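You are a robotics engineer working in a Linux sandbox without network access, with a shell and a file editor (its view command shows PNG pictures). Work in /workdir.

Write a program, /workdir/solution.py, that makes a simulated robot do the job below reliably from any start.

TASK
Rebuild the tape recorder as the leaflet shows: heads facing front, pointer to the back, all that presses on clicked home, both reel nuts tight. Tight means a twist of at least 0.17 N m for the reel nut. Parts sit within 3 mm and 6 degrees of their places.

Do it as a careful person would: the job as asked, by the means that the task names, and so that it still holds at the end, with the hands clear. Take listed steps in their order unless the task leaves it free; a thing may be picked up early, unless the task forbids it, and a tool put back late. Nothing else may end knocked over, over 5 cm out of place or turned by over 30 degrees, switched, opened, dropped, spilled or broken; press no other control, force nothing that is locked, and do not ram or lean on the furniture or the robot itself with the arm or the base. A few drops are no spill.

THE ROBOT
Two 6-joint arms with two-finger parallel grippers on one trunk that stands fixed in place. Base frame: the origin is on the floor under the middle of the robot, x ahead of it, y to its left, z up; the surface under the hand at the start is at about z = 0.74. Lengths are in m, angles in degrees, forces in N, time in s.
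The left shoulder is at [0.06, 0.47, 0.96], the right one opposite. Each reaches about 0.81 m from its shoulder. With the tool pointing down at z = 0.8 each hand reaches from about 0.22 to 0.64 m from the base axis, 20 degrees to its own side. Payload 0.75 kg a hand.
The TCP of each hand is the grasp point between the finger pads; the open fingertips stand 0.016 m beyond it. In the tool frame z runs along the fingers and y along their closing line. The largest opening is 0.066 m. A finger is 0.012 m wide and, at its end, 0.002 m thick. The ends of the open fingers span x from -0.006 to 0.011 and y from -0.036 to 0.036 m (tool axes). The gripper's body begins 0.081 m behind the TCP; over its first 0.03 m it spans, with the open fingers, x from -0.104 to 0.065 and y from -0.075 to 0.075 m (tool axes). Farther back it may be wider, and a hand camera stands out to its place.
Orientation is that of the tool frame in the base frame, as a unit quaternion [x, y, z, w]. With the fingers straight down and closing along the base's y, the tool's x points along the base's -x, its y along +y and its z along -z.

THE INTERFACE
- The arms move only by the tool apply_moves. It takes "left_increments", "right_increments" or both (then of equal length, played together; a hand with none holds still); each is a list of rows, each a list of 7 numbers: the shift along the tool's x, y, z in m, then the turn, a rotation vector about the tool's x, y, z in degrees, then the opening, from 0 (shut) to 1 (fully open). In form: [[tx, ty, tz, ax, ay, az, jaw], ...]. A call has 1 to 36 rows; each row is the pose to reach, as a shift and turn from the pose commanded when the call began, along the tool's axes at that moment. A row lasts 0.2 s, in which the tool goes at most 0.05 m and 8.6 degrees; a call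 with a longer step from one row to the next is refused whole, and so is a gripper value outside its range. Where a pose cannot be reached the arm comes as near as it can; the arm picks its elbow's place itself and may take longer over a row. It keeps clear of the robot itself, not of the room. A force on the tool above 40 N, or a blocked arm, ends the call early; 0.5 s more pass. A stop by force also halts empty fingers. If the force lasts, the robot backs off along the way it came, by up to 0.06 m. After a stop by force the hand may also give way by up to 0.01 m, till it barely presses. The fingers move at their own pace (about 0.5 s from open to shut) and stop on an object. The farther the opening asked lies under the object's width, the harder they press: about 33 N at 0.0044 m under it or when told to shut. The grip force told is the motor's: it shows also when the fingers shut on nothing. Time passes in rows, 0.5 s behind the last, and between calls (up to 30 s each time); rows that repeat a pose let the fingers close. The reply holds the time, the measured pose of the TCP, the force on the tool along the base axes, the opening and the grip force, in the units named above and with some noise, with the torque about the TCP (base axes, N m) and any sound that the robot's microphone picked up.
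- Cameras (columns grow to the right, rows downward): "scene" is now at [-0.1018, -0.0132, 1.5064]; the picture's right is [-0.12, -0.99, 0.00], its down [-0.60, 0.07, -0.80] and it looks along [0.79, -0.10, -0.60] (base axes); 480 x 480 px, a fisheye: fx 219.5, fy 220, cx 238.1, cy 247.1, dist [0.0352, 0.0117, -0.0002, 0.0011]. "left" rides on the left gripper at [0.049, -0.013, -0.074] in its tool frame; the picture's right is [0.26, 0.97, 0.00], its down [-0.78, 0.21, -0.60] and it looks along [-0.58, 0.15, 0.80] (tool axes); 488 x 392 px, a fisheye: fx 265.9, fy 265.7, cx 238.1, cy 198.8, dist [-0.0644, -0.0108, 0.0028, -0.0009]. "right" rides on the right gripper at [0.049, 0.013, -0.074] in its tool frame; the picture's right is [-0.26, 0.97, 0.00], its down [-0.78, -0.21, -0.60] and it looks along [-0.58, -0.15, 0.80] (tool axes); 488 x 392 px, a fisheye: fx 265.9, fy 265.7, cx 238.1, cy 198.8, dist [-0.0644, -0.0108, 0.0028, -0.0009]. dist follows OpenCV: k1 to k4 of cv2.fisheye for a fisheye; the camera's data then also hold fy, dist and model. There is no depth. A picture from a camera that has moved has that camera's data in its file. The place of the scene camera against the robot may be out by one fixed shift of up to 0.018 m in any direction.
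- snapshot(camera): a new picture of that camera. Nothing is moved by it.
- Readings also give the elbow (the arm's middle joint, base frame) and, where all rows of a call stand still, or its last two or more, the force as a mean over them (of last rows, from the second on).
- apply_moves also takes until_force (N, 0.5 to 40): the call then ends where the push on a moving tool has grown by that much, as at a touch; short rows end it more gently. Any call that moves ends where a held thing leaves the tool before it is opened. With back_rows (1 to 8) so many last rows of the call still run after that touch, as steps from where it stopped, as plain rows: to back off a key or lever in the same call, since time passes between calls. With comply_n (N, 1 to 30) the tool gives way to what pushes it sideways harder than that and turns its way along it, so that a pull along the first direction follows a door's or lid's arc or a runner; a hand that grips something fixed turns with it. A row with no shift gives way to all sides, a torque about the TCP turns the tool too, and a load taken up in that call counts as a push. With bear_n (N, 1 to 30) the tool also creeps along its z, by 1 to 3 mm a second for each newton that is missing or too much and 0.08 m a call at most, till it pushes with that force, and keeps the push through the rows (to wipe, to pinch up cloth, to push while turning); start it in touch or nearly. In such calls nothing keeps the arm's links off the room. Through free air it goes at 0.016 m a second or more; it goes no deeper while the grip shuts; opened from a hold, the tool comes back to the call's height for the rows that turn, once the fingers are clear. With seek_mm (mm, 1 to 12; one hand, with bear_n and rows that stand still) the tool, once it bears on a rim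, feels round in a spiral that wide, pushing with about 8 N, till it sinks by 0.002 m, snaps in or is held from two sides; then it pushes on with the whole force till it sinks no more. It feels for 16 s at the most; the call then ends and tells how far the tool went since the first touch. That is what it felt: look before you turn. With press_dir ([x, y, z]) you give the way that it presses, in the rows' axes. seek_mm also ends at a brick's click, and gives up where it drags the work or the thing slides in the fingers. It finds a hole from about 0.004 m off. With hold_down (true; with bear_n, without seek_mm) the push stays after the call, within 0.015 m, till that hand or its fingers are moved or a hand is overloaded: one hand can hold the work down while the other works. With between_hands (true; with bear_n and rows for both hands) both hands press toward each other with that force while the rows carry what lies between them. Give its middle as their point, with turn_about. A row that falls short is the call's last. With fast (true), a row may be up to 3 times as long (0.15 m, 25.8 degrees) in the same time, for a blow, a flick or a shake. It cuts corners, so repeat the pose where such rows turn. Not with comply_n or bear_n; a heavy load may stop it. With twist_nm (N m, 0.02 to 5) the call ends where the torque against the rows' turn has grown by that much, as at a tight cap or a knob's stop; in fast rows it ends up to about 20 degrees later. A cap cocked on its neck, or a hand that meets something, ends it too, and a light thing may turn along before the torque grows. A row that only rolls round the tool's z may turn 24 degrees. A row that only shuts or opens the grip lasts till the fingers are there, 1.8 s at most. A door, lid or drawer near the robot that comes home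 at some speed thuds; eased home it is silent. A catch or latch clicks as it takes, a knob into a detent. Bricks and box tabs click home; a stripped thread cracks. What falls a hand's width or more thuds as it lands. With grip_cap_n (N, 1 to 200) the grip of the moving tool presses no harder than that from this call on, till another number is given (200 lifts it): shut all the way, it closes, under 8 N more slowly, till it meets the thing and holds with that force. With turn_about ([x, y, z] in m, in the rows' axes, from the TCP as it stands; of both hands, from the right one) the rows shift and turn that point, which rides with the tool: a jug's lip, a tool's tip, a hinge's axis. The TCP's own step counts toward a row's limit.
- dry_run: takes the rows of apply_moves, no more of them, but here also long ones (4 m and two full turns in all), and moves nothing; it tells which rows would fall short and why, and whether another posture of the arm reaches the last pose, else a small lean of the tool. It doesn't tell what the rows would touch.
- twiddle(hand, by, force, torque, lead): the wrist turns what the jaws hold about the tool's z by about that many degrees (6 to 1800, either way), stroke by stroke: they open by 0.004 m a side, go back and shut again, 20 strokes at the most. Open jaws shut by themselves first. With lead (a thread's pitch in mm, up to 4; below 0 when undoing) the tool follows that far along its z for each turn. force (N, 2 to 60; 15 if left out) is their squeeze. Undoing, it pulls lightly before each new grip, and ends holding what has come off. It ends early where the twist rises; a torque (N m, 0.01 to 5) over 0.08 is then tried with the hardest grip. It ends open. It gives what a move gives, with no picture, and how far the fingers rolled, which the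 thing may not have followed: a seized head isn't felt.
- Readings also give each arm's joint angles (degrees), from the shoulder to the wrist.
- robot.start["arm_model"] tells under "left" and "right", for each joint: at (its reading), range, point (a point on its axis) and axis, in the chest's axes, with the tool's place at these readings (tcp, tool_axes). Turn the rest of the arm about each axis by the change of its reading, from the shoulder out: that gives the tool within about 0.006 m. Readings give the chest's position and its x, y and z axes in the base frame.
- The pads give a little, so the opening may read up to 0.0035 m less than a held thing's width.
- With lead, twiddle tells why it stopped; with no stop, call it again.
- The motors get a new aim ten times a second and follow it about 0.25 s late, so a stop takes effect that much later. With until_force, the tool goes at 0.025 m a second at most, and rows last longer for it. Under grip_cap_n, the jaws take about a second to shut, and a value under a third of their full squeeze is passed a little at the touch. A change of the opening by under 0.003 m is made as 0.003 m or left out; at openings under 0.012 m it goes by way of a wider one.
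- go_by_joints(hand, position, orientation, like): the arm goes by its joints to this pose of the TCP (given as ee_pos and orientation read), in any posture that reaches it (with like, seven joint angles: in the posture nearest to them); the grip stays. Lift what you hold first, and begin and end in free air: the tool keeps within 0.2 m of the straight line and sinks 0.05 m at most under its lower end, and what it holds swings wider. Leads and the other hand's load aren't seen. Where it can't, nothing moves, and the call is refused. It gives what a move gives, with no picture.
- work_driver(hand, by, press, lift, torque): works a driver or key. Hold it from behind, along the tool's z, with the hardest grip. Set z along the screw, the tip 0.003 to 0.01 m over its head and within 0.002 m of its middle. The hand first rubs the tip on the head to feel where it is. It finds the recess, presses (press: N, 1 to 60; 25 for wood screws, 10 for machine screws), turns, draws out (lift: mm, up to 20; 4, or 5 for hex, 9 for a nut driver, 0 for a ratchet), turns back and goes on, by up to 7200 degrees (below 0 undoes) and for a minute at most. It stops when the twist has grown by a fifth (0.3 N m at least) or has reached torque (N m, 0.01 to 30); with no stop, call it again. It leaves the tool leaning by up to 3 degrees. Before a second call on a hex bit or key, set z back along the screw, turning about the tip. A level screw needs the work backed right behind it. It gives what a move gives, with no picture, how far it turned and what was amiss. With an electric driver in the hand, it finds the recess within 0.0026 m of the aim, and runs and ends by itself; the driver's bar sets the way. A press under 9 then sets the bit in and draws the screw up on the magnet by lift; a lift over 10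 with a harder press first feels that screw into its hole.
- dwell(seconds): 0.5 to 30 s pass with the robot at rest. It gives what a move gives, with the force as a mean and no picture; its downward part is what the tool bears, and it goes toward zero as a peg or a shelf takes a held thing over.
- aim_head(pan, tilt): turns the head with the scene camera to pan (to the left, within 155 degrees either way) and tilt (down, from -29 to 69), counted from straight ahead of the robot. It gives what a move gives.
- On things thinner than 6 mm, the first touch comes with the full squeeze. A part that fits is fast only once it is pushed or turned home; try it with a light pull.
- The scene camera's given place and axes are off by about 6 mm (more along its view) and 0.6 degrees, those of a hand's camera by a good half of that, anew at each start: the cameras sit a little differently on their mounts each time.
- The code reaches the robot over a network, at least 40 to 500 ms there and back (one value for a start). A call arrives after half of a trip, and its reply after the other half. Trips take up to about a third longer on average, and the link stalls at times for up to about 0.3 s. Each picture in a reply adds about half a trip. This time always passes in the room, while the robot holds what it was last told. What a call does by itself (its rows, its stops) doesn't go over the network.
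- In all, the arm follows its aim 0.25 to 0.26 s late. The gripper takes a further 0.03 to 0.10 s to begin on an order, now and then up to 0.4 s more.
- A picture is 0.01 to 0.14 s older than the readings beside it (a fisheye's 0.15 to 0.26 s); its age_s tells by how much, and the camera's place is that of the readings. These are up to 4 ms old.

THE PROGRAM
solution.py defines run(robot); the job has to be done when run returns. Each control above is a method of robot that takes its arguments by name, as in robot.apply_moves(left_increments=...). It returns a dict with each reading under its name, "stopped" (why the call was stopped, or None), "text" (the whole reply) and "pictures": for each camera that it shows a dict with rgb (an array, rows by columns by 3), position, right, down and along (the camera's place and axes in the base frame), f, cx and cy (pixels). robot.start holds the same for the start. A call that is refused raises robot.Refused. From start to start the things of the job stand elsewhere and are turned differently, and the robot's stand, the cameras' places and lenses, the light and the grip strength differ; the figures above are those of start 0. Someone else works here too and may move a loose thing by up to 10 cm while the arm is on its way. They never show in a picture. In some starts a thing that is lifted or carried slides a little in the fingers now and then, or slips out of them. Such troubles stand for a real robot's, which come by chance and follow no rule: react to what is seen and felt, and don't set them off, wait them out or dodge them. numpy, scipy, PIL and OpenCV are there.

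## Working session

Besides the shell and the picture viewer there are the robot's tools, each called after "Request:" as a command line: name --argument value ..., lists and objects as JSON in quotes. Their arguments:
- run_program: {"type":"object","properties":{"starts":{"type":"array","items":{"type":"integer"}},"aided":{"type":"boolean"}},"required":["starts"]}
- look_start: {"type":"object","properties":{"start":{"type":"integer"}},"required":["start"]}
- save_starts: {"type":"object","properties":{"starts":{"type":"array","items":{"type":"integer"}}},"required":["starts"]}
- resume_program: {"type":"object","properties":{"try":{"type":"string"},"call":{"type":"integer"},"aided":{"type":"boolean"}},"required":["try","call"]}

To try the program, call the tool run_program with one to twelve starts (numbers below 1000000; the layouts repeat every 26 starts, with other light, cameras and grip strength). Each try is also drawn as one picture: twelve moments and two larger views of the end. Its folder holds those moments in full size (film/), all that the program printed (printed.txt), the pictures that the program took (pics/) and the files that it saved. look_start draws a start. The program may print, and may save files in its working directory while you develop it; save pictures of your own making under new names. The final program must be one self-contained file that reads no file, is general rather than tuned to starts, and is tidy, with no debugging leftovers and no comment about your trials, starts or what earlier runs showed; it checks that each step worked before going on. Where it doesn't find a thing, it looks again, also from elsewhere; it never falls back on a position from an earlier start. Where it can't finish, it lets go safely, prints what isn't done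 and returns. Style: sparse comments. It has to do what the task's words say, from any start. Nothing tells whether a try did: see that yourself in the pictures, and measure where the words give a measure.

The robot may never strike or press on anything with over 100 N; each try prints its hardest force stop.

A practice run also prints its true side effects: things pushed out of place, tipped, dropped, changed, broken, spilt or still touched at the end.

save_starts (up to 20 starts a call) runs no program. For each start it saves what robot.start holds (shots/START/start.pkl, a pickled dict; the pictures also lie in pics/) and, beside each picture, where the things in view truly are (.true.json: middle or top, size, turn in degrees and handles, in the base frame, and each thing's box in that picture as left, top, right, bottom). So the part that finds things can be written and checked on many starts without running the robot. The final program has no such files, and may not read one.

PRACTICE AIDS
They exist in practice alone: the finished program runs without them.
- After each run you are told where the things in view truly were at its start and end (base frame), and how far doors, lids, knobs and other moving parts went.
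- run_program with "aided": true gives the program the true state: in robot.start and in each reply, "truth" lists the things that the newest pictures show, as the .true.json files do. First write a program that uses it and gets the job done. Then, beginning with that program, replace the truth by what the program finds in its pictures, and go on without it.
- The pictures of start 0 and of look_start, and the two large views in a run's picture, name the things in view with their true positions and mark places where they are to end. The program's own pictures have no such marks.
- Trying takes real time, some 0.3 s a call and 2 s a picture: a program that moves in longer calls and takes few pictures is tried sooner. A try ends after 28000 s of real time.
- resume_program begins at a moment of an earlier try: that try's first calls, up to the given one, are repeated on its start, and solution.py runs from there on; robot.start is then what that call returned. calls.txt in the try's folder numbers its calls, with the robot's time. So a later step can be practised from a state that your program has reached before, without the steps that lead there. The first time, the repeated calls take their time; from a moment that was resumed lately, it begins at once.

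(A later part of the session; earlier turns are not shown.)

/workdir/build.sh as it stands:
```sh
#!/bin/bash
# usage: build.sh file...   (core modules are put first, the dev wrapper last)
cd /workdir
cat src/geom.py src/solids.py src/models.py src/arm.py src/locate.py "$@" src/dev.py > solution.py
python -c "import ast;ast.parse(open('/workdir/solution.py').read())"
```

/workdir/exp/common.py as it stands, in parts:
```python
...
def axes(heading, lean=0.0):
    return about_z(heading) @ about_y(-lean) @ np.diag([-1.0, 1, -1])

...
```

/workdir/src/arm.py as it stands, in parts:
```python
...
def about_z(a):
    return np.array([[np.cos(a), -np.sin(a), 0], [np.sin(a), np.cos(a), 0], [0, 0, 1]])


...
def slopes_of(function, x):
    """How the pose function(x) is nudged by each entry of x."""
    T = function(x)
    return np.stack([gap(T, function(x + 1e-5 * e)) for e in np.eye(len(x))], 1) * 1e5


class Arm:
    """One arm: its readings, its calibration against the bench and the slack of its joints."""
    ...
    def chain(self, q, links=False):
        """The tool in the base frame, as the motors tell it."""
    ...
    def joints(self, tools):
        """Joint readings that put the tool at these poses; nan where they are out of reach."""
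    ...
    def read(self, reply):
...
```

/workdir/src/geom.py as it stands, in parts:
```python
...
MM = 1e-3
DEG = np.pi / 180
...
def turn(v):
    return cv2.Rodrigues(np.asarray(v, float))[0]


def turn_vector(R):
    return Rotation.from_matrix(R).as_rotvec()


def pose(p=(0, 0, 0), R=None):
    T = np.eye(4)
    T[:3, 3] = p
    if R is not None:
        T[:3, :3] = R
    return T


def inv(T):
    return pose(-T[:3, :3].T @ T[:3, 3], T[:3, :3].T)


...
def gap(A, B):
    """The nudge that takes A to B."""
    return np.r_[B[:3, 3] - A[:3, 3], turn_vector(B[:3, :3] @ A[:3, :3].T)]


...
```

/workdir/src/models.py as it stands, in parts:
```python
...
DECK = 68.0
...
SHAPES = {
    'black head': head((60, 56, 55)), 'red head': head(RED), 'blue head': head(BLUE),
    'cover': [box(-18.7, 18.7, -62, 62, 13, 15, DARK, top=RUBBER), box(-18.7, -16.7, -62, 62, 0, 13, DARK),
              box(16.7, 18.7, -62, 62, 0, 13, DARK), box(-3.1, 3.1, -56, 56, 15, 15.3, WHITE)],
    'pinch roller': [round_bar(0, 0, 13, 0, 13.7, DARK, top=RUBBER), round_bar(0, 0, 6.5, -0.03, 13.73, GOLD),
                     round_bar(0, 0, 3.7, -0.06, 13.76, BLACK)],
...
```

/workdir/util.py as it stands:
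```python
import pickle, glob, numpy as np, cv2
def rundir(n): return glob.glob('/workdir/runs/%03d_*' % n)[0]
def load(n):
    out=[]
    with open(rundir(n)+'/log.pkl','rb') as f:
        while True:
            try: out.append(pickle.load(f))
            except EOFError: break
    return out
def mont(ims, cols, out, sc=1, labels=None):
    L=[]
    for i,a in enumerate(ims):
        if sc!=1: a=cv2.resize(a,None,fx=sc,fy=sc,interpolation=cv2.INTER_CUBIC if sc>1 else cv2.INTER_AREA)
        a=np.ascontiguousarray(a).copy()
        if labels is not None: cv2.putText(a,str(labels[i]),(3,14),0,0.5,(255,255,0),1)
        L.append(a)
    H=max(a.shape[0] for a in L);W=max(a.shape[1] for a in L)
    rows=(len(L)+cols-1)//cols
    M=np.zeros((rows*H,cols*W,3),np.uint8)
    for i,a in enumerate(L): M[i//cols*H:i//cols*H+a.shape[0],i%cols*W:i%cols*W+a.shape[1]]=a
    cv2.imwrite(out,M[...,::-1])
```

```bash
cd /workdir && cat runs/006_start0/out.txt | cut -c1-260
```

```text
left 0.8686732033709574
right 0.9048653047509014
3 cal left sup 0.89 corr [-0.93  0.31 -0.86 -0.05  0.09  0.15] drift [-0.12  0.05 -0.22 -0.02  0.04  0.04]
5 cal left sup 0.86 corr [ 1.03  0.01  0.45  0.05 -0.17  0.04] drift [ 0.17  0.07  0.13  0.01 -0.04  0.04]
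8 pre guide roller left sup 0.75 corr [-0.13  0.89 -0.32 -0.03 -0.13  0.02] drift [ 0.22  0.21 -0.06 -0.04 -0.13  0.02]
 part [-151.16    0.9     0.  ] 0.64
  settle ['4.8', '3.5', '3.6'] [ 0.26  3.35 -1.5   0.4   0.08 -0.03]
12 at tool [-147.9     4.25   19.5 ] F [ 0.8 -2.4  1. ] open 35.0 sq 0 | 
13 shut tool [-148.      4.35   19.31] F [ 0.57 -1.14  1.51] open 18.8 sq 33 | 
14 up tool [-145.94    3.17   80.98] F [ 1.  -0.7 -5.5] open 18.8 sq 33 | 
18 over guide roller sup 0.81 corr [-0.34 -0.71  0.26 -0.03  0.07 -0.16] held [-1.12  1.12 -0.76  1.71 -4.83  0.07] 0.25
  settle ['0.6', '1.8', '0.8', '2.3', '3.2'] [-0.88 -2.03  0.24 -0.2   0.6  -0.26]
25 near guide roller sup 0.74 corr [0.39 0.09 0.35 0.   0.04 0.04] held [ 0.27  3.06  0.46 -4.12  3.37 -1.06] 0.66
   truth {'name': 'guide roller', 'centre': [0.446, 0.241, 0.864], 'size': [0.019, 0.019, 0.014], 'yaw': 118.0, 'tilt': 6, 'foot_top_z': [0.855, 0.872]}
  settle ['1.4', '2.1', '1.9', '2.5', '1.7'] [-0.42 -0.9  -0.51 -0.33  0.21  0.09]
31 down 22 -> 21.3 tool [-27.23 116.   120.49] F [ 0.8 -0.6  3.7] open 18.8 sq 33 | 
32 down 19 -> 21.1 tool [-25.6  114.79 120.23] F [-7.2  4.1 -0.3] open 18.8 sq 33 | 
33 down 16 -> 14.7 tool [-26.22 115.6  113.81] F [2.  0.8 2.6] open 18.8 sq 33 | 
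34 down 13 -> 12.9 tool [-26.66 115.38 112.08] F [2.4 0.8 2.9] open 18.8 sq 33 | 
35 down 10 -> 10.4 tool [-26.62 115.44 109.55] F [ 3.4 -0.2  2.9] open 18.8 sq 32 | 
36 down 7 -> 6.8 tool [-26.42 115.24 105.94] F [-5.4  4.3  0.3] open 18.8 sq 33 | 
37 down 4 -> 4.3 tool [-26.68 115.51 103.47] F [ 6.7 -2.4  3.3] open 18.8 sq 33 | 
38 down 1 -> 1.8 tool [-26.36 115.32 100.96] F [-5.8  4.   0.3] open 18.8 sq 33 | 
39 down -2 -> -0.3 tool [-26.32 115.41  98.89] F [ 5.1 -2.7  6.9] open 18.8 sq 33 | 
40 down -5 -> -0.5 tool [-26.42 115.53  98.69] F [ 2.7  0.  11.4] open 18.8 sq 33 | 
41 bear 12 -> -0.6 tool [-26.32 115.43  98.59] F [ 2.05 -0.22 13.53] open 18.8 sq 33 | 
42 bear 28 -> -14.6 tool [-24.56 114.38  84.61] F [-0.68  2.22 22.2 ] open 16.7 sq 33 | 
43 in guide roller sup 0.72 corr [-0.42 -0.07  0.59  0.06 -0.01  0.03] held [ 0.18 -0.39 -0.39  0.52 -3.48 -0.34] 0.39
   truth {'name': 'guide roller', 'centre': [0.447, 0.241, 0.838], 'size': [0.019, 0.019, 0.014], 'yaw': 122.0, 'tilt': 0, 'foot_top_z': [0.831, 0.846]}
45 away tool [-36.69 112.93 107.27] F [ 0.2  0.1 -4.8] open 28.8 sq 0 | 
46 after guide roller left sup 0.81 corr [ 0.73 -0.13 -1.08 -0.08  0.26 -0.01] drift [ 0.12 -0.29 -0.5  -0.07  0.2  -0.03]
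   truth {'name': 'guide roller', 'centre': [0.447, 0.24, 0.856], 'size': [0.019, 0.019, 0.014], 'yaw': 139.0, 'tilt': 6, 'foot_top_z': [0.848, 0.864]}
50 pre cap left sup 0.66 corr [ 2.23 -0.76  2.99 -0.08  1.7  -0.07] drift [-0.94 -0.29  0.13  0.04  1.44 -0.11]
 part [-164.57 -112.34    0.  ] 0.05
  settle ['12.0', '9.8', '9.7'] [-9.36 -2.25 -0.9  -0.12  1.91  0.5 ]
54 at tool [-170.93 -114.59   18.11] F [-1.3 -0.3  9.5] open 30.9 sq 0 | 
55 shut tool [-167.49 -114.72   18.34] F [-0.13 -1.35  8.44] open 0.0 sq 25 | 
56 up tool [-172.19 -114.2    64.23] F [ 0.1 -0.9 -4.3] open 0.0 sq 25 | 
60 over cap sup 0.84 corr [-1.24  0.11 -1.67 -0.07 -1.58  0.12] held [ 0.  0.  0. -0. -0.  0.] 0.00
  settle ['2.4', '3.3', '5.8', '3.7', '4.9'] [ 1.35 -2.45  2.56 -0.59 -0.27  0.08]
67 near cap sup 0.83 corr [-0.09 -0.1  -0.32  0.02 -0.03 -0.04] held [ 0.  0.  0.  0.  0. -0.] 0.00
   truth {'name': 'roller cap', 'centre': [0.344, 0.021, 0.758], 'size': [0.015, 0.015, 0.011], 'yaw': -64.0, 'tilt': 86, 'foot_top_z': [0.75, 0.766]}
  settle ['3.8', '3.8', '2.4', '1.4', '1.4'] [ 2.29  0.42  0.72 -0.3  -0.68 -0.32]
73 down 8 -> 4.3 tool [-36.53 113.66 117.16] F [ 0.5 -0.2  3. ] open 0.0 sq 25 | 
74 down 4 -> 3.4 tool [-35.16 115.3  116.21] F [ 4.7 -3.9 -2.7] open 0.0 sq 25 | 
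75 down 1 -> 2.4 tool [-34.71 114.19 115.27] F [-13.2   6.2   4.2] open 0.0 sq 25 | 
76 down -2 -> 2.1 tool [-34.56 114.26 114.92] F [-5.8  0.1 13.7] open 0.0 sq 25 | 
77 down -4 -> 2.0 tool [-34.61 114.07 114.84] F [-9.3  2.6 18. ] open 0.0 sq 25 | 
78 bear 12 -> 2.1 tool [-34.61 114.07 114.94] F [-6.73  1.78 14.03] open 0.0 sq 25 | 
79 bear 28 -> 1.5 tool [-34.32 114.06 114.33] F [-10.21   4.51  28.55] open 0.0 sq 25 | 
80 in cap sup 0.84 corr [-0.46 -0.11  1.29  0.01 -0.    0.03] held [ 0.  0.  0. -0.  0.  0.] 0.00
   truth {'name': 'roller cap', 'centre': [0.344, 0.021, 0.758], 'size': [0.015, 0.015, 0.011], 'yaw': -64.0, 'tilt': 86, 'foot_top_z': [0.75, 0.766]}
82 away tool [-37.1  111.13 143.81] F [ 1.5  0.2 -4.5] open 12.0 sq 0 | 
83 after cap left sup 0.81 corr [ 0.15 -0.   -1.39 -0.   -0.05 -0.02] drift [-0.22 -0.24 -0.54  0.   -0.17 -0.01]
   truth {'name': 'roller cap', 'centre': [0.344, 0.021, 0.758], 'size': [0.015, 0.015, 0.011], 'yaw': -64.0, 'tilt': 86, 'foot_top_z': [0.75, 0.766]}
87 pre red head left sup 0.81 corr [ 3.26  1.92 -0.17 -0.18  0.4  -0.14] drift [ 1.07  1.13 -0.17 -0.16  0.22 -0.15]
 part [-50.98 252.58   9.62] 0.84
  settle ['16.7', '16.6', '13.4'] [ -5.19   4.95 -12.8    1.4    0.64  -0.57]
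91 at tool [-56.17 254.53  18.82] F [ 6.2 -1.9 -4.2] open 34.0 sq 0 | 
92 shut tool [-53.48 254.07  19.34] F [ 6.78 -1.23 -4.35] open 23.9 sq 33 | 
93 up tool [-53.01 258.59  72.11] F [-1.   0.3 -5.8] open 17.1 sq 33 | 
97 over red head sup 0.73 corr [-2.09 -0.39  0.26  0.32 -0.4   0.28] held [ 0.17  0.35  2.89 -1.69  4.7   0.27] 0.27
  settle ['3.8', '4.5', '4.5', '4.5', '4.5'] [ 2.31 -2.25  3.11 -0.54 -0.35 -0.19]
104 near red head sup 0.77 corr [ 0.03  0.05  0.03 -0.01  0.04  0.02] held [-0.37 -0.17  5.9   3.   -1.   -2.6 ] 0.64
   truth {'name': 'red record head', 'centre': [0.427, 0.129, 0.842], 'size': [0.016, 0.019, 0.027], 'yaw': -87.0, 'tilt': 2, 'foot_top_z': [0.829, 0.856]}
  settle ['5.2', '2.9', '3.0', '3.6', '0.9'] [-2.16 -0.84 -1.54 -0.28  0.41 -0.03]
110 down 9 -> 9.5 tool [-50.74   9.45 105.48] F [-6.7  4.6  3.6] open 17.2 sq 33 | 
111 down 6 -> 9.3 tool [-50.41   9.22 105.26] F [-3.  3.  8.] open 17.2 sq 32 | 
112 down 3 -> 9.2 tool [-50.2    9.39 105.18] F [ 1.8 -0.8 14.8] open 17.2 sq 33 | 
113 bear 12 -> 9.2 tool [-50.32   9.46 105.15] F [ 2.16 -1.36 13.8 ] open 17.2 sq 34 | 
114 bear 28 -> -0.5 tool [-49.75   7.48  95.36] F [-4.72  4.8  23.74] open 17.4 sq 33 | 
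115 in red head sup 0.73 corr [-0.22  0.2   0.18  0.03 -0.01 -0.01] held [ 1.    0.05 -6.59  1.56  0.72 -0.27] 0.27
   truth {'name': 'red record head', 'centre': [0.426, 0.13, 0.842], 'size': [0.016, 0.019, 0.027], 'yaw': -89.0, 'tilt': 2, 'foot_top_z': [0.828, 0.856]}
117 away tool [-50.29  15.19 116.86] F [ 4.  -2.8 -3.3] open 29.3 sq 0 | 
118 after red head left sup 0.70 corr [-0.17  0.27 -2.38  0.4   0.37 -0.05] drift [-0.88  1.67 -2.33  0.49  0.21  0.04]
   truth {'name': 'red record head', 'centre': [0.423, 0.13, 0.841], 'size': [0.016, 0.019, 0.027], 'yaw': -94.0, 'tilt': 15, 'foot_top_z': [0.826, 0.856]}
```

```bash
cd /workdir && cat > servo_data.py <<'EOF'
from lib import *
class Rb: pass
def series(run,h,upto=None):
    L=load(run);r=Rb();r.start=L[0][3];a=Arm(r,h,np.eye(4));out=[]
    q0=a.q.copy()
    for n,name,kw,res in L[1:]:
        if upto and n>upto: break
        if name in('apply_moves','go_by_joints','dwell'):
            a.read(res)
            rows=kw.get(h+'_increments')
            out.append(dict(n=n,t=res['t'],q=a.q.copy(),rows=None if rows is None else np.array(rows),kw={k:v for k,v in kw.items() if 'incr' not in k},name=name,stop=res['stopped'],F=np.array(res[h+'_wrist_force']),text=res['text']))
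    return a,q0,out
def rowpose(r): return pose(r[:3],turn(r[3:6]*DEG))
if __name__=='__main__':
    a,q0,S=series(6,'left',41)
    aim=a.chain(q0+a.sag);t=0;qp=q0
    for s in S:
        if s['rows'] is not None: aim=aim@rowpose(s['rows'][-1])
        u=a.joints(aim)
        print(s['n'],'rows',0 if s['rows'] is None else len(s['rows']),'dt %.1f'%(s['t']-t),'dq',(s['q']-qp)/DEG,'u-q',(u-s['q'])/DEG);t=s['t'];qp=s['q']
EOF
python servo_data.py
```

```text
1 rows 0 dt 4.5 dq [ 0.06 -0.03  0.04 -0.07 -0.09  0.07] u-q [-0.06 -1.07 -0.49  0.07 -0.01 -0.07]
2 rows 10 dt 2.6 dq [  1.51  16.14  -3.48   3.04 -16.25 -28.15] u-q [ 0.21 -0.8  -0.94  0.17  0.04 -0.43]
4 rows 13 dt 3.5 dq [-13.9  -14.34  16.15  -6.26   6.81 -42.23] u-q [-0.46 -1.56 -0.18  0.06 -0.01 -0.61]
6 rows 22 dt 5.2 dq [ 24.77  14.68 -11.02   6.44 -12.14  82.99] u-q [ 0.12 -0.86 -0.61  0.1  -0.5   0.15]
7 rows 6 dt 1.9 dq [  0.09   9.6    6.45  -0.65 -16.08  -0.46] u-q [-0.29 -0.78 -0.15 -0.04 -0.06  0.19]
9 rows 3 dt 1.5 dq [ 0.01  3.31 -0.59  0.52 -3.09  0.24] u-q [-0.07 -0.77 -0.87  0.13 -0.26  0.27]
10 rows 2 dt 1.0 dq [-0.31  0.42  0.56 -0.45 -0.53  0.09] u-q [-0.21 -0.8   0.04 -0.06 -0.15  0.29]
11 rows 2 dt 1.1 dq [ 0.39 -0.07 -0.7   0.83  0.52 -0.06] u-q [ 0.25 -2.14 -0.69 -0.05 -0.26  0.24]
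12 rows 2 dt 1.0 dq [-0.33  0.08  0.81 -0.68 -0.42  0.01] u-q [-0.13 -0.83 -0.05 -0.22 -0.39  0.35]
13 rows 3 dt 1.5 dq [ 0.    0.01  0.04  0.   -0.04 -0.  ] u-q [-0.13 -0.84 -0.08 -0.22 -0.35  0.36]
14 rows 5 dt 1.6 dq [-0.1  -7.43 -1.48 -0.12  8.33  0.06] u-q [ 0.22 -2.14 -1.04  0.18  0.22 -0.19]
15 rows 5 dt 1.7 dq [-0.02 -7.93 -6.39  0.02 14.43  0.09] u-q [ 0.12 -2.22 -0.93  0.07  0.02 -0.29]
16 rows 12 dt 3.0 dq [-21.57   3.17  -4.67  -0.15   1.88 -41.82] u-q [-0.34 -0.95 -0.74  0.02  0.02 -0.59]
17 rows 4 dt 1.5 dq [-0.22  2.18  3.98 -0.11 -6.08 -0.19] u-q [-0.31 -0.66 -0.08  0.09 -0.15 -0.12]
19 rows 3 dt 1.4 dq [ 0.57  4.35 -4.95 -0.87  5.5   1.15] u-q [ 0.17 -0.73 -1.02 -0.16  0.22  0.06]
20 rows 2 dt 1.1 dq [ 0.    0.05 -0.49 -0.03  0.7   0.03] u-q [-0.53 -2.12 -0.54  0.53 -0.42 -0.92]
21 rows 2 dt 1.0 dq [-0.07 -0.01  0.52  0.07 -0.66 -0.11] u-q [-0.46 -2.28  0.12  0.45 -0.31 -0.81]
22 rows 2 dt 1.1 dq [-0.23 -0.16 -0.34  0.39  0.25 -0.82] u-q [-0.2  -2.12 -0.8  -0.07 -0.24 -0.06]
23 rows 2 dt 1.0 dq [ 0.15  0.03  0.89 -0.66 -0.7   0.96] u-q [ 0.21 -0.55 -0.24  0.13  0.17  0.03]
24 rows 2 dt 1.0 dq [ 0.12  0.36 -1.14  0.78  1.11 -0.61] u-q [ 0.14 -0.91 -0.56  0.2  -0.4  -0.37]
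26 rows 2 dt 1.3 dq [-1.57 -3.07  5.09  3.33 -6.33 -2.55] u-q [-0.24 -2.24  0.09  0.37 -0.31 -0.36]
27 rows 2 dt 1.1 dq [ 0.18  0.39 -0.74 -0.1   0.11  0.13] u-q [ 0.4  -0.99 -0.61 -0.2  -0.31  0.48]
28 rows 2 dt 1.0 dq [ 0.23 -0.48  0.78  0.21 -0.15  0.45] u-q [ 0.21 -2.27  0.06  0.21 -0.28  0.07]
29 rows 2 dt 1.0 dq [-0.2   0.38 -0.68 -0.58  0.26 -0.36] u-q [-0.38 -0.93 -0.71  0.2  -0.21 -0.62]
30 rows 2 dt 1.1 dq [-0.04 -0.09  0.36  0.83 -0.27 -0.21] u-q [ 0.08 -2.5   0.38  0.22 -0.47 -0.46]
31 rows 2 dt 1.0 dq [ 0.09 -0.04  0.65 -0.79 -0.99  0.28] u-q [ 0.17 -0.78 -0.07  0.17  0.09  0.2 ]
32 rows 2 dt 1.1 dq [-0.13  0.37 -0.56  0.41  0.21 -0.31] u-q [-0.34 -0.88 -0.76  0.62 -0.03 -0.46]
33 rows 2 dt 1.0 dq [ 0.06  0.6   0.37 -0.25 -0.66  0.1 ] u-q [ 0.29 -1.09  0.51  0.35 -0.25  0.35]
34 rows 2 dt 1.0 dq [ 0.02  0.03  0.33  0.1  -0.5   0.04] u-q [ 0.28 -1.06  0.52  0.75 -0.13 -0.24]
35 rows 2 dt 1.1 dq [-0.03  0.09  0.41  0.07 -0.74 -0.  ] u-q [ 0.2  -0.87  0.3   0.82  0.28 -0.53]
36 rows 2 dt 1.0 dq [-0.16  0.6  -0.22  0.43  0.01 -0.5 ] u-q [ 0.47 -0.97 -0.72  0.4   0.06 -0.05]
37 rows 2 dt 1.1 dq [ 0.2  -0.03  0.58 -0.52 -0.91  0.88] u-q [ 0.27 -0.75  0.26  0.09  0.51  0.1 ]
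38 rows 2 dt 1.0 dq [-0.17  0.51 -0.32  0.43  0.19 -0.51] u-q [ 0.26 -0.98 -0.68  0.45  0.13 -0.46]
39 rows 2 dt 1.0 dq [ 0.18  0.08  0.31 -0.48 -0.6  -0.2 ] u-q [ 0.27 -0.78  0.62  0.1   0.28 -0.3 ]
40 rows 2 dt 1.1 dq [-0.15 -0.29  0.55  0.4  -0.75  0.63] u-q [ 0.15 -0.2   0.34  0.56  0.48 -0.  ]
41 rows 8 dt 2.2 dq [ 0.    0.03 -0.03  0.   -0.01  0.12] u-q [ 0.15 -0.22  0.37  0.56  0.49 -0.12]
```

```bash
cd /workdir && cat > exp/e4.py <<'EOF'

def run(robot):
    B = pose([0.5, 0, 0.751])
    L, R = arms = [Arm(robot, h, B) for h in ('left', 'right')]
    rng = np.random.default_rng(1)
    U = {a: a.q + a.sag for a in arms}
    log = []
    def cmd(paths, label):
        kw = {}
        for a in arms:
            S = [inv(a.aim) @ a.chain(u) for u in paths[a]]
            kw[a.name + '_increments'] = [[*s[:3, 3], *(turn_vector(s[:3, :3]) / DEG), 1.0] for s in S]
        r = robot.apply_moves(**kw)
        for a in arms:
            a.read(r); U[a] = paths[a][-1]; a.aim = a.chain(U[a])
        log.append((label, r['t'], [np.array(paths[a]) for a in arms], [a.q.copy() for a in arms], [a.force.copy() for a in arms]))
    def ramp(targets, n, rest, label):
        cmd({a: [U[a] + (targets[a] - U[a]) * min(1, (i + 1) / n) for i in range(n + rest)] for a in arms}, label)
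    home = {L: L.joints(pose([-0.02, 0.14, 0.2], axes(-30 * DEG, 10 * DEG))), R: R.joints(pose([-0.15, -0.3, 0.1], axes(10 * DEG)))}
    ramp(home, 16, 2, 'home')
    for n in (1, 2, 5):
        for k in range(12):
            ramp({a: home[a] + rng.choice([-1, 1], 6) * rng.uniform(0.9, 1.6, 6) * DEG for a in arms}, n, 1, 'ramp%d' % n)
    for s in (1, -1):
        ramp({a: home[a] - s * 1.5 * DEG for a in arms}, 4, 1, 'pre')
        ramp({a: home[a] + s * 0.5 * DEG for a in arms}, 4, 1, 'pre')
        for k in range(8): ramp({a: U[a] + s * 0.1 * DEG for a in arms}, 1, 1, 'inc')
    slack = np.array([0.3, 0.7, 0.45, 0.3, 0.15, 0.35]) * DEG
    for k in range(10):
        t = {a: home[a] + rng.uniform(-2, 2, 6) * DEG for a in arms}
        cmd({a: [(U[a] + t[a]) / 2, t[a]] + [t[a] + slack * f for f in (1.5, 1.5, -1.35, -1.35, 1.2, 1.2, -1.05, -1.05, 0.9, 0.9, -0.75, -0.75, 0, 0)] for a in arms}, 'dither')
    for k in range(4): ramp(U, 1, 5, 'rest')
    _pickle.dump(log, open('servo.pkl', 'wb'))
    print('wall', _time.time())
EOF
./build.sh exp/common.py exp/e4.py
```

```text
(no output)
```

Request:
run_program --starts '[0,1,2]'

```text
start 0: the program ran to its end; ended at 123 s after 71 calls; force stops 0; side effects: none; picture: runs/007_start0/film.png
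truly, at the start (base frame, m): guide roller middle [0.326, 0.126, 0.758], turned 139.0 degrees; guide roller middle [0.378, -0.23, 0.758], turned 173.0 degrees; rubber pinch roller middle [0.386, -0.134, 0.758], turned -13.0 degrees; reel platform middle [0.603, 0.327, 0.757], turned -5.0 degrees; reel platform middle [0.305, -0.246, 0.757], turned -42.0 degrees; red tape reel middle [0.542, 0.443, 0.765], turned -110.0 degrees; empty silver reel middle [0.543, -0.193, 0.765], turned -70.0 degrees; black erase head middle [0.447, 0.417, 0.759], turned 32.0 degrees; red record head middle [0.422, 0.377, 0.766], turned -90.0 degrees; blue play head middle [0.422, 0.453, 0.766], turned -90.0 degrees; head cover middle [0.291, 0.285, 0.758], turned -101.0 degrees; roller cap middle [0.527, -0.061, 0.756], turned 76.0 degrees; roller cap middle [0.311, 0.014, 0.756], turned -33.0 degrees; roller cap middle [0.448, -0.236, 0.756], turned -58.0 degrees; speed knob middle [0.264, 0.064, 0.751], turned 87.0 degrees; reel nut middle [0.332, -0.095, 0.758], turned -90.0 degrees
truly, at the end (base frame, m): guide roller middle [0.326, 0.126, 0.758], turned 139.0 degrees; guide roller middle [0.378, -0.23, 0.758], turned 173.0 degrees; rubber pinch roller middle [0.386, -0.134, 0.758], turned -13.0 degrees; reel platform middle [0.603, 0.327, 0.757], turned -5.0 degrees; reel platform middle [0.305, -0.246, 0.757], turned -42.0 degrees; red tape reel middle [0.542, 0.443, 0.765], turned -110.0 degrees; empty silver reel middle [0.543, -0.193, 0.765], turned -70.0 degrees; black erase head middle [0.447, 0.417, 0.759], turned 32.0 degrees; red record head middle [0.422, 0.377, 0.766], turned -90.0 degrees; blue play head middle [0.422, 0.453, 0.766], turned -90.0 degrees;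 head cover middle [0.291, 0.285, 0.758], turned -101.0 degrees; roller cap middle [0.311, 0.014, 0.756], turned -33.0 degrees; roller cap middle [0.448, -0.236, 0.756], turned -58.0 degrees; speed knob middle [0.264, 0.064, 0.751], turned 87.0 degrees; reel nut middle [0.332, -0.095, 0.758], turned -90.0 degrees; reel nut middle [0.332, -0.157, 0.758], turned -90.0 degrees
real 104 cpu 0 calls 71

start 1: the program ran to its end; ended at 118 s after 71 calls; force stops 0; side effects: none; picture: runs/007_start1/film.png
truly, at the start (base frame, m): guide roller middle [0.608, -0.214, 0.758], turned -19.0 degrees; guide roller middle [0.418, -0.202, 0.758], turned 85.0 degrees; rubber pinch roller middle [0.268, -0.194, 0.753], turned 154.0 degrees; reel platform middle [0.552, 0.179, 0.757], turned -90.0 degrees; reel platform middle [0.373, -0.366, 0.757], turned -55.0 degrees; red tape reel middle [0.543, 0.293, 0.765], turned -110.0 degrees; empty silver reel middle [0.543, -0.343, 0.765], turned -70.0 degrees; black erase head middle [0.422, 0.265, 0.766], turned -90.0 degrees; red record head middle [0.422, 0.227, 0.766], turned -90.0 degrees; blue play head middle [0.397, 0.307, 0.759], turned 25.0 degrees; head cover middle [0.287, 0.219, 0.758], turned -88.0 degrees; roller cap middle [0.33, 0.003, 0.756], turned -62.0 degrees; roller cap middle [0.278, -0.253, 0.756], turned 12.0 degrees; roller cap middle [0.281, -0.073, 0.756], turned -29.0 degrees; speed knob middle [0.253, 0.094, 0.751], turned 50.0 degrees; reel nut middle [0.332, -0.245, 0.758], turned -90.0 degrees
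truly, at the end (base frame, m): guide roller middle [0.608, -0.214, 0.758], turned -19.0 degrees; guide roller middle [0.418, -0.202, 0.758], turned 85.0 degrees; rubber pinch roller middle [0.268, -0.194, 0.753], turned 154.0 degrees; reel platform middle [0.552, 0.179, 0.757], turned -90.0 degrees; reel platform middle [0.373, -0.366, 0.757], turned -55.0 degrees; red tape reel middle [0.543, 0.293, 0.765], turned -110.0 degrees; empty silver reel middle [0.543, -0.343, 0.765], turned -70.0 degrees; red record head middle [0.422, 0.227, 0.766], turned -90.0 degrees; blue play head middle [0.397, 0.307, 0.759], turned 25.0 degrees; head cover middle [0.287, 0.219, 0.758], turned -88.0 degrees; roller cap middle [0.33, 0.003, 0.756], turned -62.0 degrees; roller cap middle [0.278, -0.253, 0.756], turned 12.0 degrees; roller cap middle [0.281, -0.073, 0.756], turned -29.0 degrees; speed knob middle [0.253, 0.094, 0.751], turned 50.0 degrees; reel nut middle [0.332, -0.245, 0.758], turned -90.0 degrees; reel nut middle [0.339, -0.298, 0.758], turned -139.0 degrees
real 100 cpu 0 calls 71

start 2: the program ran to its end; ended at 141 s after 71 calls; force stops 0; side effects: none; picture: runs/007_start2/film.png
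truly, at the start (base frame, m): guide roller middle [0.373, -0.125, 0.758], turned 89.0 degrees; guide roller middle [0.375, -0.308, 0.758], turned -63.0 degrees; rubber pinch roller middle [0.319, -0.187, 0.754], turned 98.0 degrees; reel platform middle [0.653, 0.237, 0.757], turned -86.0 degrees; reel platform middle [0.706, -0.148, 0.746], turned 137.0 degrees; red tape reel middle [0.593, 0.343, 0.765], turned -110.0 degrees; empty silver reel middle [0.593, -0.293, 0.765], turned -70.0 degrees; black erase head middle [0.472, 0.315, 0.766], turned -90.0 degrees; red record head middle [0.472, 0.277, 0.766], turned -90.0 degrees; blue play head middle [0.472, 0.353, 0.766], turned -90.0 degrees; head cover middle [0.374, 0.147, 0.758], turned 87.0 degrees; roller cap middle [0.318, 0.022, 0.747], turned 81.0 degrees; roller cap middle [0.303, -0.122, 0.745], turned 77.0 degrees; roller cap middle [0.492, -0.332, 0.756], turned 25.0 degrees; speed knob middle [0.31, 0.268, 0.751], turned -99.0 degrees; reel nut middle [0.4, -0.184, 0.758], turned 97.0 degrees
truly, at the end (base frame, m): guide roller middle [0.373, -0.125, 0.758], turned 89.0 degrees; guide roller middle [0.375, -0.308, 0.758], turned -63.0 degrees; rubber pinch roller middle [0.319, -0.187, 0.754], turned 98.0 degrees; reel platform middle [0.653, 0.237, 0.757], turned -86.0 degrees; reel platform middle [0.706, -0.148, 0.746], turned 137.0 degrees; red tape reel middle [0.593, 0.343, 0.765], turned -110.0 degrees; empty silver reel middle [0.593, -0.293, 0.765], turned -70.0 degrees; red record head middle [0.472, 0.277, 0.766], turned -90.0 degrees; head cover middle [0.374, 0.147, 0.758], turned 87.0 degrees; roller cap middle [0.318, 0.022, 0.747], turned 81.0 degrees; roller cap middle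 [0.303, -0.122, 0.745], turned 77.0 degrees; roller cap middle [0.492, -0.332, 0.756], turned 25.0 degrees; speed knob middle [0.31, 0.268, 0.751], turned -99.0 degrees; reel nut middle [0.4, -0.184, 0.758], turned 97.0 degrees; reel nut middle [0.398, -0.252, 0.758], turned -94.0 degrees; tape recorder deck middle [0.527, 0.025, 0.803], turned -90.0 degrees
real 114 cpu 1 calls 71
```

```bash
cd /workdir; tail -n 3 runs/00[789]*/out.txt; ls -la --time-style=full-iso runs/00[789]*/log.pkl
```

```text
==> runs/007_start0/out.txt <==
wall 1798288500.8731046

==> runs/007_start1/out.txt <==
wall 1798288498.783721

==> runs/007_start2/out.txt <==
wall 1798288510.430288
-rw-r--r-- 1 agent agent 2099778 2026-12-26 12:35:00.857758778 +0000 runs/007_start0/log.pkl
-rw-r--r-- 1 agent agent 2099816 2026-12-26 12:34:58.773758678 +0000 runs/007_start1/log.pkl
-rw-r--r-- 1 agent agent 2099750 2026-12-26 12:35:10.418078051 +0000 runs/007_start2/log.pkl
```

```bash
cd /workdir && python - <<'EOF'
s=open('util.py').read()
s=s.replace("def rundir(n): return glob.glob('/workdir/runs/%03d_*' % n)[0]","def rundir(n): return glob.glob('/workdir/runs/%03d_*' % n)[0] if isinstance(n,int) else '/workdir/runs/%03d_start%d' % n")
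open('util.py','w').write(s)
EOF
python - <<'EOF'
from lib import *
for st in (0,1,2):
    log=pickle.load(open(f'runs/007_start{st}/servo.pkl','rb'))
    for k in (0,1):
        print('start',st,'arm',k)
        for lab in ('ramp1','ramp2','ramp5'):
            E=[];D=[]
            for a,b in zip(log,log[1:]):
                if b[0]==lab: E.append((b[2][k][-1]-b[3][k])/DEG);D.append((b[3][k]-a[3][k])/DEG)
            E,D=np.array(E),np.array(D)
            if st==0 or lab=='ramp5': print(' ',lab,' | '.join('%5.2f(%.2f) %5.2f(%.2f)'%(E[D[:,j]>.3,j].mean(),E[D[:,j]>.3,j].std(),E[D[:,j]<-.3,j].mean(),E[D[:,j]<-.3,j].std()) for j in range(6)))
        E=np.array([(b[2][k][-1]-b[3][k])/DEG for b in log if b[0]=='dither']);print('  dither',E.mean(0),E.std(0))
log=pickle.load(open(f'runs/007_start0/servo.pkl','rb'))
for a,b in zip(log,log[1:]):
    if b[0] in('pre','inc','rest'): print(b[0],(b[3][0]-a[3][0])/DEG,(b[2][0][-1]-b[3][0])/DEG,b[4][0])
EOF
```

```text
start 0 arm 0
  ramp1 -0.09(0.06) -0.14(0.06) | -0.80(0.29) -2.42(0.19) | -0.23(0.46) -0.69(0.47) |  0.15(0.15) -0.07(0.10) | -0.08(0.46) -0.29(0.14) |  0.18(0.16) -0.39(0.15)
  ramp2  0.14(0.04) -0.09(0.06) | -0.86(0.21) -2.37(0.11) | -0.26(0.41) -0.92(0.25) |  0.09(0.11) -0.06(0.10) |  0.18(0.13)  0.08(0.15) |  0.25(0.13) -0.42(0.20)
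  ramp5  0.21(0.09) -0.25(0.07) | -1.00(0.10) -2.53(0.01) | -0.29(0.24) -0.85(0.12) |  0.13(0.09)  0.00(0.12) | -0.09(0.09) -0.01(0.24) |  0.27(0.18) -0.35(0.26)
  dither [ 0.   -1.66 -0.37  0.19 -0.03 -0.05] [0.08 0.11 0.13 0.13 0.18 0.16]
start 0 arm 1
  ramp1  0.32(0.06) -0.36(0.21) | -0.18(0.12) -1.40(0.09) | -0.03(0.16) -0.95(0.11) |  0.21(0.14) -0.30(0.18) | -0.08(0.07) -0.18(0.27) |  0.30(0.26) -0.10(0.23)
  ramp2  0.15(0.14) -0.19(0.09) | -0.37(0.14) -1.50(0.00) | -0.09(0.07) -0.99(0.04) |  0.07(0.20) -0.19(0.15) |  0.14(0.19) -0.01(0.27) |  0.40(0.22) -0.07(0.41)
  ramp5  0.26(0.00) -0.48(0.17) | -0.48(0.17) -1.52(0.08) | -0.07(0.15) -0.83(0.24) |  0.08(0.19) -0.20(0.08) | -0.02(0.25) -0.32(0.06) |  0.43(0.10) -0.12(0.20)
  dither [ 0.   -1.   -0.33  0.   -0.01  0.12] [0.14 0.14 0.13 0.1  0.13 0.16]
start 1 arm 0
  ramp5  0.23(0.04) -0.20(0.06) | -0.69(0.17) -2.20(0.17) | -0.07(0.24) -0.92(0.19) |  0.17(0.10) -0.15(0.20) |  0.05(0.23) -0.25(0.12) |  0.18(0.21) -0.20(0.18)
  dither [ 0.01 -1.29 -0.69  0.12  0.02 -0.04] [0.12 0.14 0.21 0.11 0.13 0.18]
start 1 arm 1
  ramp5  0.13(0.00) -0.28(0.12) | -0.68(0.12) -1.69(0.10) |  0.14(0.16) -0.82(0.17) |  0.21(0.26) -0.11(0.03) | -0.03(0.15) -0.27(0.18) |  0.23(0.21) -0.48(0.30)
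  dither [-0.02 -1.15 -0.18  0.25 -0.18 -0.12] [0.11 0.13 0.17 0.1  0.23 0.21]
start 2 arm 0
  ramp5  0.16(0.07) -0.18(0.09) | -0.81(0.07) -2.31(0.19) | -0.09(0.23) -0.84(0.21) |  0.19(0.12)  0.01(0.12) | -0.12(0.22) -0.19(0.26) |  0.04(0.26) -0.39(0.20)
  dither [-0.02 -1.46 -0.64  0.13  0.06 -0.03] [0.16 0.14 0.19 0.1  0.15 0.18]
start 2 arm 1
  ramp5  0.23(0.00) -0.45(0.15) | -0.50(0.20) -1.67(0.13) | -0.23(0.06) -0.79(0.06) |  0.32(0.11)  0.01(0.20) |  0.06(0.17) -0.18(0.16) |  0.13(0.17) -0.47(0.26)
  dither [-0.02 -1.05 -0.32  0.24 -0.05 -0.14] [0.18 0.16 0.21 0.07 0.21 0.23]
pre [-0.38 -0.4  -2.16 -2.22 -0.19 -2.55] [-0.16 -2.31 -0.77 -0.3  -0.25 -0.04] [-0.8  0.8 -3.8]
pre [1.71 0.87 1.04 1.33 2.1  1.96] [ 0.13 -1.18  0.19  0.37 -0.35  0.01] [ 1.3 -0.6  2.3]
inc [ 0.1  -0.02  0.34  0.19 -0.16  0.06] [ 0.13 -1.06 -0.05  0.28 -0.09  0.05] [ 1.4 -0.8  2.7]
inc [ 0.01  0.07  0.19  0.15  0.06 -0.13] [ 0.22 -1.03 -0.14  0.23 -0.05  0.28] [ 2.2 -0.8  1.8]
inc [ 0.01  0.32  0.1   0.39  0.42 -0.05] [ 0.31 -1.25 -0.14 -0.06 -0.36  0.43] [-1.5  1.7  1.5]
inc [ 0.06 -0.04  0.31 -0.05 -0.37  0.07] [ 0.35 -1.11 -0.36  0.09  0.1   0.45] [ 0.6 -0.1  2.3]
inc [ 0.14  0.08 -0.1  -0.02  0.27  0.03] [ 0.31 -1.09 -0.16  0.21 -0.07  0.52] [-1.9  1.4  1.6]
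inc [ 0.17 -0.03  0.32  0.03 -0.18  0.17] [ 0.24 -0.96 -0.38  0.28  0.21  0.45] [-0.7  1.1  0.6]
inc [ 0.18 -0.01  0.05  0.01  0.07  0.65] [ 0.16 -0.85 -0.33  0.37  0.24 -0.1 ] [0.2 1.7 2.2]
inc [ 0.03  0.22  0.01  0.25  0.28 -0.03] [ 0.23 -0.97 -0.24  0.22  0.06  0.04] [1.4 0.5 2.7]
pre [ 0.13 -0.02  0.44  0.46  0.01  0.02] [ 0.3  -0.76 -0.47 -0.04  0.25  0.22] [0.8 0.1 2.4]
pre [-1.45 -0.08 -1.62 -2.12 -1.5  -1.21] [-0.25 -2.68 -0.85  0.08 -0.26 -0.58] [ 0.4 -1.3 -4.6]
inc [-0.09 -0.03 -0.37 -0.17 -0.03 -0.16] [-0.27 -2.75 -0.58  0.15 -0.33 -0.51] [ 0.6 -0.8 -4.4]
inc [-0.03 -0.16 -0.3  -0.12 -0.11 -0.03] [-0.34 -2.69 -0.38  0.18 -0.32 -0.58] [ 5.  -5.8 -1.7]
inc [-0.22 -0.04 -0.08  0.03  0.11 -0.12] [-0.22 -2.74 -0.4   0.05 -0.52 -0.56] [ 2.2 -2.5 -2.9]
inc [ 0.02 -0.36  0.04 -0.03 -0.4  -0.45] [-0.34 -2.48 -0.54 -0.03 -0.23 -0.21] [ 6.2 -5.4 -1.3]
inc [-0.28 -0.19  0.09 -0.05 -0.12 -0.16] [-0.15 -2.39 -0.73 -0.07 -0.2  -0.15] [ 5.2 -4.6 -1.3]
inc [-0.02 -0.2  -0.04 -0.1  -0.59 -0.13] [-0.23 -2.29 -0.79 -0.08  0.29 -0.12] [ 8.3 -7.  -0.5]
inc [-0.14 -0.02 -0.02  0.05  0.39 -0.05] [-0.19 -2.37 -0.87 -0.22 -0.21 -0.17] [ 1.1 -1.  -3.7]
inc [ 0.01 -0.03 -0.01 -0.19 -0.38  0.06] [-0.3  -2.44 -0.96 -0.14  0.07 -0.33] [ 3.1 -3.3 -3.4]
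rest [ 0.    0.02 -0.07  0.    0.05  0.  ] [-0.03 -1.77 -0.39  0.05 -0.17  0.14] [-1.02  0.65 -1.5 ]
rest [-0.01  0.01 -0.04  0.    0.03 -0.01] [-0.03 -1.78 -0.35  0.05 -0.2   0.15] [ 0.83 -0.73 -0.2 ]
rest [0. 0. 0. 0. 0. 0.] [-0.03 -1.78 -0.35  0.05 -0.2   0.15] [ 0.72 -0.8  -0.17]
rest [ 0.01  0.01 -0.03 -0.    0.02  0.01] [-0.04 -1.79 -0.31  0.05 -0.22  0.14] [ 0.8  -0.65  0.03]
```

```bash
cd /workdir && python - <<'EOF'
from lib import *
class Rb: pass
r=Rb();r.start=load((7,0))[0][3]
A=[Arm(r,h,np.eye(4)) for h in('left','right')]
Es=[]
for st in (0,1,2):
    log=pickle.load(open(f'runs/007_start{st}/servo.pkl','rb'))
    for k in (0,1):
        a=A[k]
        E=np.array([gap(np.eye(4),inv(a.chain(b[2][k][-1]))@a.chain(b[3][k]))/np.repeat([MM,DEG],3) for b in log if b[0]=='inc'])
        E[:8]-=E[:8].mean(0);E[8:]-=E[8:].mean(0);Es.append(E)
        print(st,k,E.std(0), 'lag1',[round(np.corrcoef(E[1:,j],E[:-1,j])[0,1],2) for j in range(6)])
for i in range(16): print(Es[0][i],Es[2][i],Es[4][i])
L=load((7,0));print(L[40][3]['text'])
EOF
```

```text
0 0 [0.68 0.56 0.92 0.12 0.24 0.15] lag1 [np.float64(-0.1), np.float64(-0.2), np.float64(0.23), np.float64(0.65), np.float64(0.01), np.float64(0.3)]
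0 1 [0.48 0.34 0.48 0.08 0.14 0.1 ] lag1 [np.float64(0.2), np.float64(-0.12), np.float64(0.16), np.float64(0.08), np.float64(0.16), np.float64(-0.09)]
1 0 [0.93 0.41 1.   0.09 0.25 0.17] lag1 [np.float64(0.65), np.float64(-0.04), np.float64(0.6), np.float64(0.14), np.float64(0.58), np.float64(0.47)]
1 1 [0.49 0.37 0.29 0.09 0.12 0.12] lag1 [np.float64(0.13), np.float64(-0.03), np.float64(0.05), np.float64(0.27), np.float64(0.24), np.float64(0.05)]
2 0 [0.57 0.36 0.57 0.09 0.16 0.07] lag1 [np.float64(0.07), np.float64(-0.01), np.float64(0.33), np.float64(0.16), np.float64(-0.1), np.float64(-0.32)]
2 1 [0.55 0.4  0.38 0.09 0.19 0.14] lag1 [np.float64(-0.56), np.float64(0.03), np.float64(-0.03), np.float64(0.16), np.float64(-0.37), np.float64(0.38)]
[-0.26 -0.87 -0.63 -0.05 -0.06 -0.08] [-0.34 -0.52 -1.33  0.01 -0.09 -0.03] [ 0.79  0.51 -0.14  0.07  0.1  -0.11]
[-0.15 -0.18 -0.48 -0.01 -0.04  0.05] [ 0.97  0.35  0.86 -0.14  0.1   0.  ] [-0.01  0.31 -0.36  0.08 -0.    0.02]
[ 1.33 -0.12  1.5   0.16  0.53  0.02] [ 1.2   0.99  1.31 -0.19  0.27  0.13] [-0.04  0.01 -0.49  0.11  0.02  0.04]
[0.37 0.67 1.29 0.08 0.12 0.05] [ 0.96  0.05  1.73  0.11  0.44 -0.11] [-0.86  0.3  -0.31  0.08 -0.18 -0.04]
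[-0.12  0.64  0.12 -0.02  0.05  0.19] [ 0.04 -0.54  0.52  0.17  0.1   0.01] [-0.18 -0.26  0.09  0.01 -0.14 -0.04]
[-0.15  0.2   0.01 -0.05 -0.14  0.21] [-0.61  0.03 -0.12  0.01 -0.18  0.05] [ 0.72 -0.83  0.58 -0.12  0.16  0.09]
[-0.66 -0.28 -1.24 -0.1  -0.35 -0.23] [-0.74 -0.07 -1.12  0.04 -0.17 -0.04] [ 0.13 -0.26  0.54 -0.12  0.07  0.01]
[-0.35 -0.06 -0.58 -0.   -0.11 -0.22] [-1.49 -0.28 -1.85 -0.01 -0.48 -0.01] [-0.55  0.22  0.1  -0.11 -0.03  0.03]
[ 0.37  0.68  1.66 -0.24  0.27 -0.13] [-2.07  0.31 -1.48 -0.06 -0.48 -0.22] [-0.62 -0.23 -0.26  0.03 -0.26  0.12]
[-0.78 -0.11  0.15 -0.2  -0.01 -0.12] [-0.83 -0.39 -0.32 -0.01 -0.27 -0.13] [ 0.54  0.15  0.81 -0.01  0.09 -0.03]
[ 0.18  0.67  0.77 -0.14  0.3  -0.25] [ 0.55 -0.35 -0.01  0.01  0.29 -0.26] [ 0.39  0.1   0.83  0.14  0.25 -0.06]
[-0.5  -0.79 -0.94  0.03 -0.11  0.19] [-0.33  0.1  -0.22  0.04  0.01 -0.28] [-0.55  0.5  -0.09 -0.06 -0.07  0.08]
[ 0.12  0.81 -0.74  0.04 -0.02  0.06] [0.63 0.11 0.9  0.   0.13 0.21] [-1.11 -0.65 -1.41 -0.03 -0.35 -0.05]
[-1.36 -0.19 -1.31  0.15 -0.55  0.17] [0.63 0.63 0.72 0.03 0.2  0.19] [ 0.58  0.21 -0.34  0.11  0.18 -0.08]
[ 1.06 -0.1  -0.33  0.19  0.12  0.04] [ 0.39 -0.41  0.06  0.1   0.04  0.17] [ 0.29 -0.02 -0.27 -0.16 -0.    0.08]
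[ 0.9  -0.98  0.75  0.16 -0.01  0.03] [ 1.03  0.01  0.34 -0.11  0.08  0.32] [ 0.48 -0.06  0.74 -0.02  0.15 -0.07]
t: 58.3
left_ee_pos: [0.4722, 0.1394, 0.9315]
left_orientation: [0.257, 0.964, -0.015, 0.059]
left_wrist_force: [1.4, -0.8, 2.7]
left_torque: [0.07, 0.0, -0.13]
left_opening: 0.0659
left_gripper_force: 0.1
left_joint angles: [39.2, 31.9, 0.0, 68.3, -1.3, 72.9, 9.5]
left_elbow: [0.222, 0.3379, 1.183]
right_ee_pos: [0.3409, -0.3018, 0.8428]
right_orientation: [-0.084, 0.996, -0.006, -0.018]
right_wrist_force: [1.4, -1.4, 2.4]
right_torque: [0.13, -0.09, 0.09]
right_opening: 0.0659
right_gripper_force: 0.0
right_joint angles: [30.8, 10.5, 0.0, 121.8, 0.4, 50.0, 20.9]
right_elbow: [0.1569, -0.412, 1.2441]
left joints allow a turn about the tool's z of: [180.0, -160.0]
right joints allow a turn about the tool's z of: [150.0, -190.0]
chest position: [-0.0001, 0.0001, 0.9599]
chest axes: [[1.0, 0.0, 0.0], [0.0, 1.0, 0.0], [0.0, 0.0, 1.0]]
head pan, tilt: [-7.2, 37.0]
```

```bash
cd /workdir && cat > t_kp.py <<'EOF'
from servo_data import *
data=[]
for run,upto in (((7,0),None),((7,1),None),((7,2),None),(5,39),(6,40)):
  for h in('left','right'):
    a,q0,S=series(run,h,upto);L={n:res for n,name,kw,res in load(run) if name=='apply_moves'}
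    aim=a.chain(q0+a.sag);rows=[]
    for s in S:
        if s['rows'] is None: continue
        aim=aim@rowpose(s['rows'][-1]);r=L[s['n']]
        W=np.r_[r[h+'_wrist_force'],r[h+'_torque']];J=slopes_of(a.chain,s['q'])
        el,wr=a.chain(s['q'],True);tip=a.chain(s['q'])[:3,3];hd=about_z(-a.side*s['q'][0])[:,0]
        rows.append((a.joints(aim)-s['q'],J.T@W,[(el-a.shoulder)@hd,(wr-el)@hd,(tip-wr)@hd]))
    data.append([np.array(x) for x in zip(*rows)])
for j in range(6):
    A=[];b=[]
    for i,(E,T,G) in enumerate(data):
        A.append(np.c_[T[:,j],G,np.tile(np.eye(len(data))[i],(len(E),1))]);b.append(E[:,j]/DEG)
    A=np.vstack(A);b=np.concatenate(b);x=np.linalg.lstsq(A,b,rcond=None)[0]
    print(j,'deg/Nm %.2f kp %.0f'%(x[0],-1/(x[0]*DEG)),'grav',x[1:4],'off',x[4:],'res %.2f'%np.std(A@x-b),'tau rms %.2f'%A[:,0].std())
EOF
python t_kp.py
```

```text
0 deg/Nm -0.39 kp 145 grav [ 2.44 -1.16 -1.68] off [-0.15 -0.04 -0.12 -0.07 -0.15 -0.08 -0.09  0.09 -0.18  0.41] res 0.20 tau rms 0.29
1 deg/Nm -0.27 kp 209 grav [-1.7  -6.96 -7.04] off [0.94 0.82 1.31 0.62 1.21 0.72 0.89 1.21 0.84 0.82] res 0.44 tau rms 1.32
2 deg/Nm -0.16 kp 364 grav [-0.71 -6.19 -5.56] off [1.58 1.05 1.49 1.09 1.56 1.01 1.41 1.5  1.45 1.64] res 0.28 tau rms 1.56
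3 deg/Nm -0.34 kp 167 grav [-1.07  1.54 -1.8 ] off [-0.11 -0.21 -0.1  -0.14 -0.09 -0.06 -0.17 -0.27 -0.03 -0.7 ] res 0.18 tau rms 0.17
4 deg/Nm -0.06 kp 899 grav [-0.85  0.36 -1.37] off [-0.01 -0.08  0.01 -0.16 -0.01 -0.04 -0.2  -0.07 -0.02 -0.38] res 0.26 tau rms 0.96
5 deg/Nm -2.18 kp 26 grav [ 1.5  -3.58  0.2 ] off [0.68 0.72 0.63 0.5  0.67 0.45 0.68 0.89 0.5  1.17] res 0.22 tau rms 0.09
```

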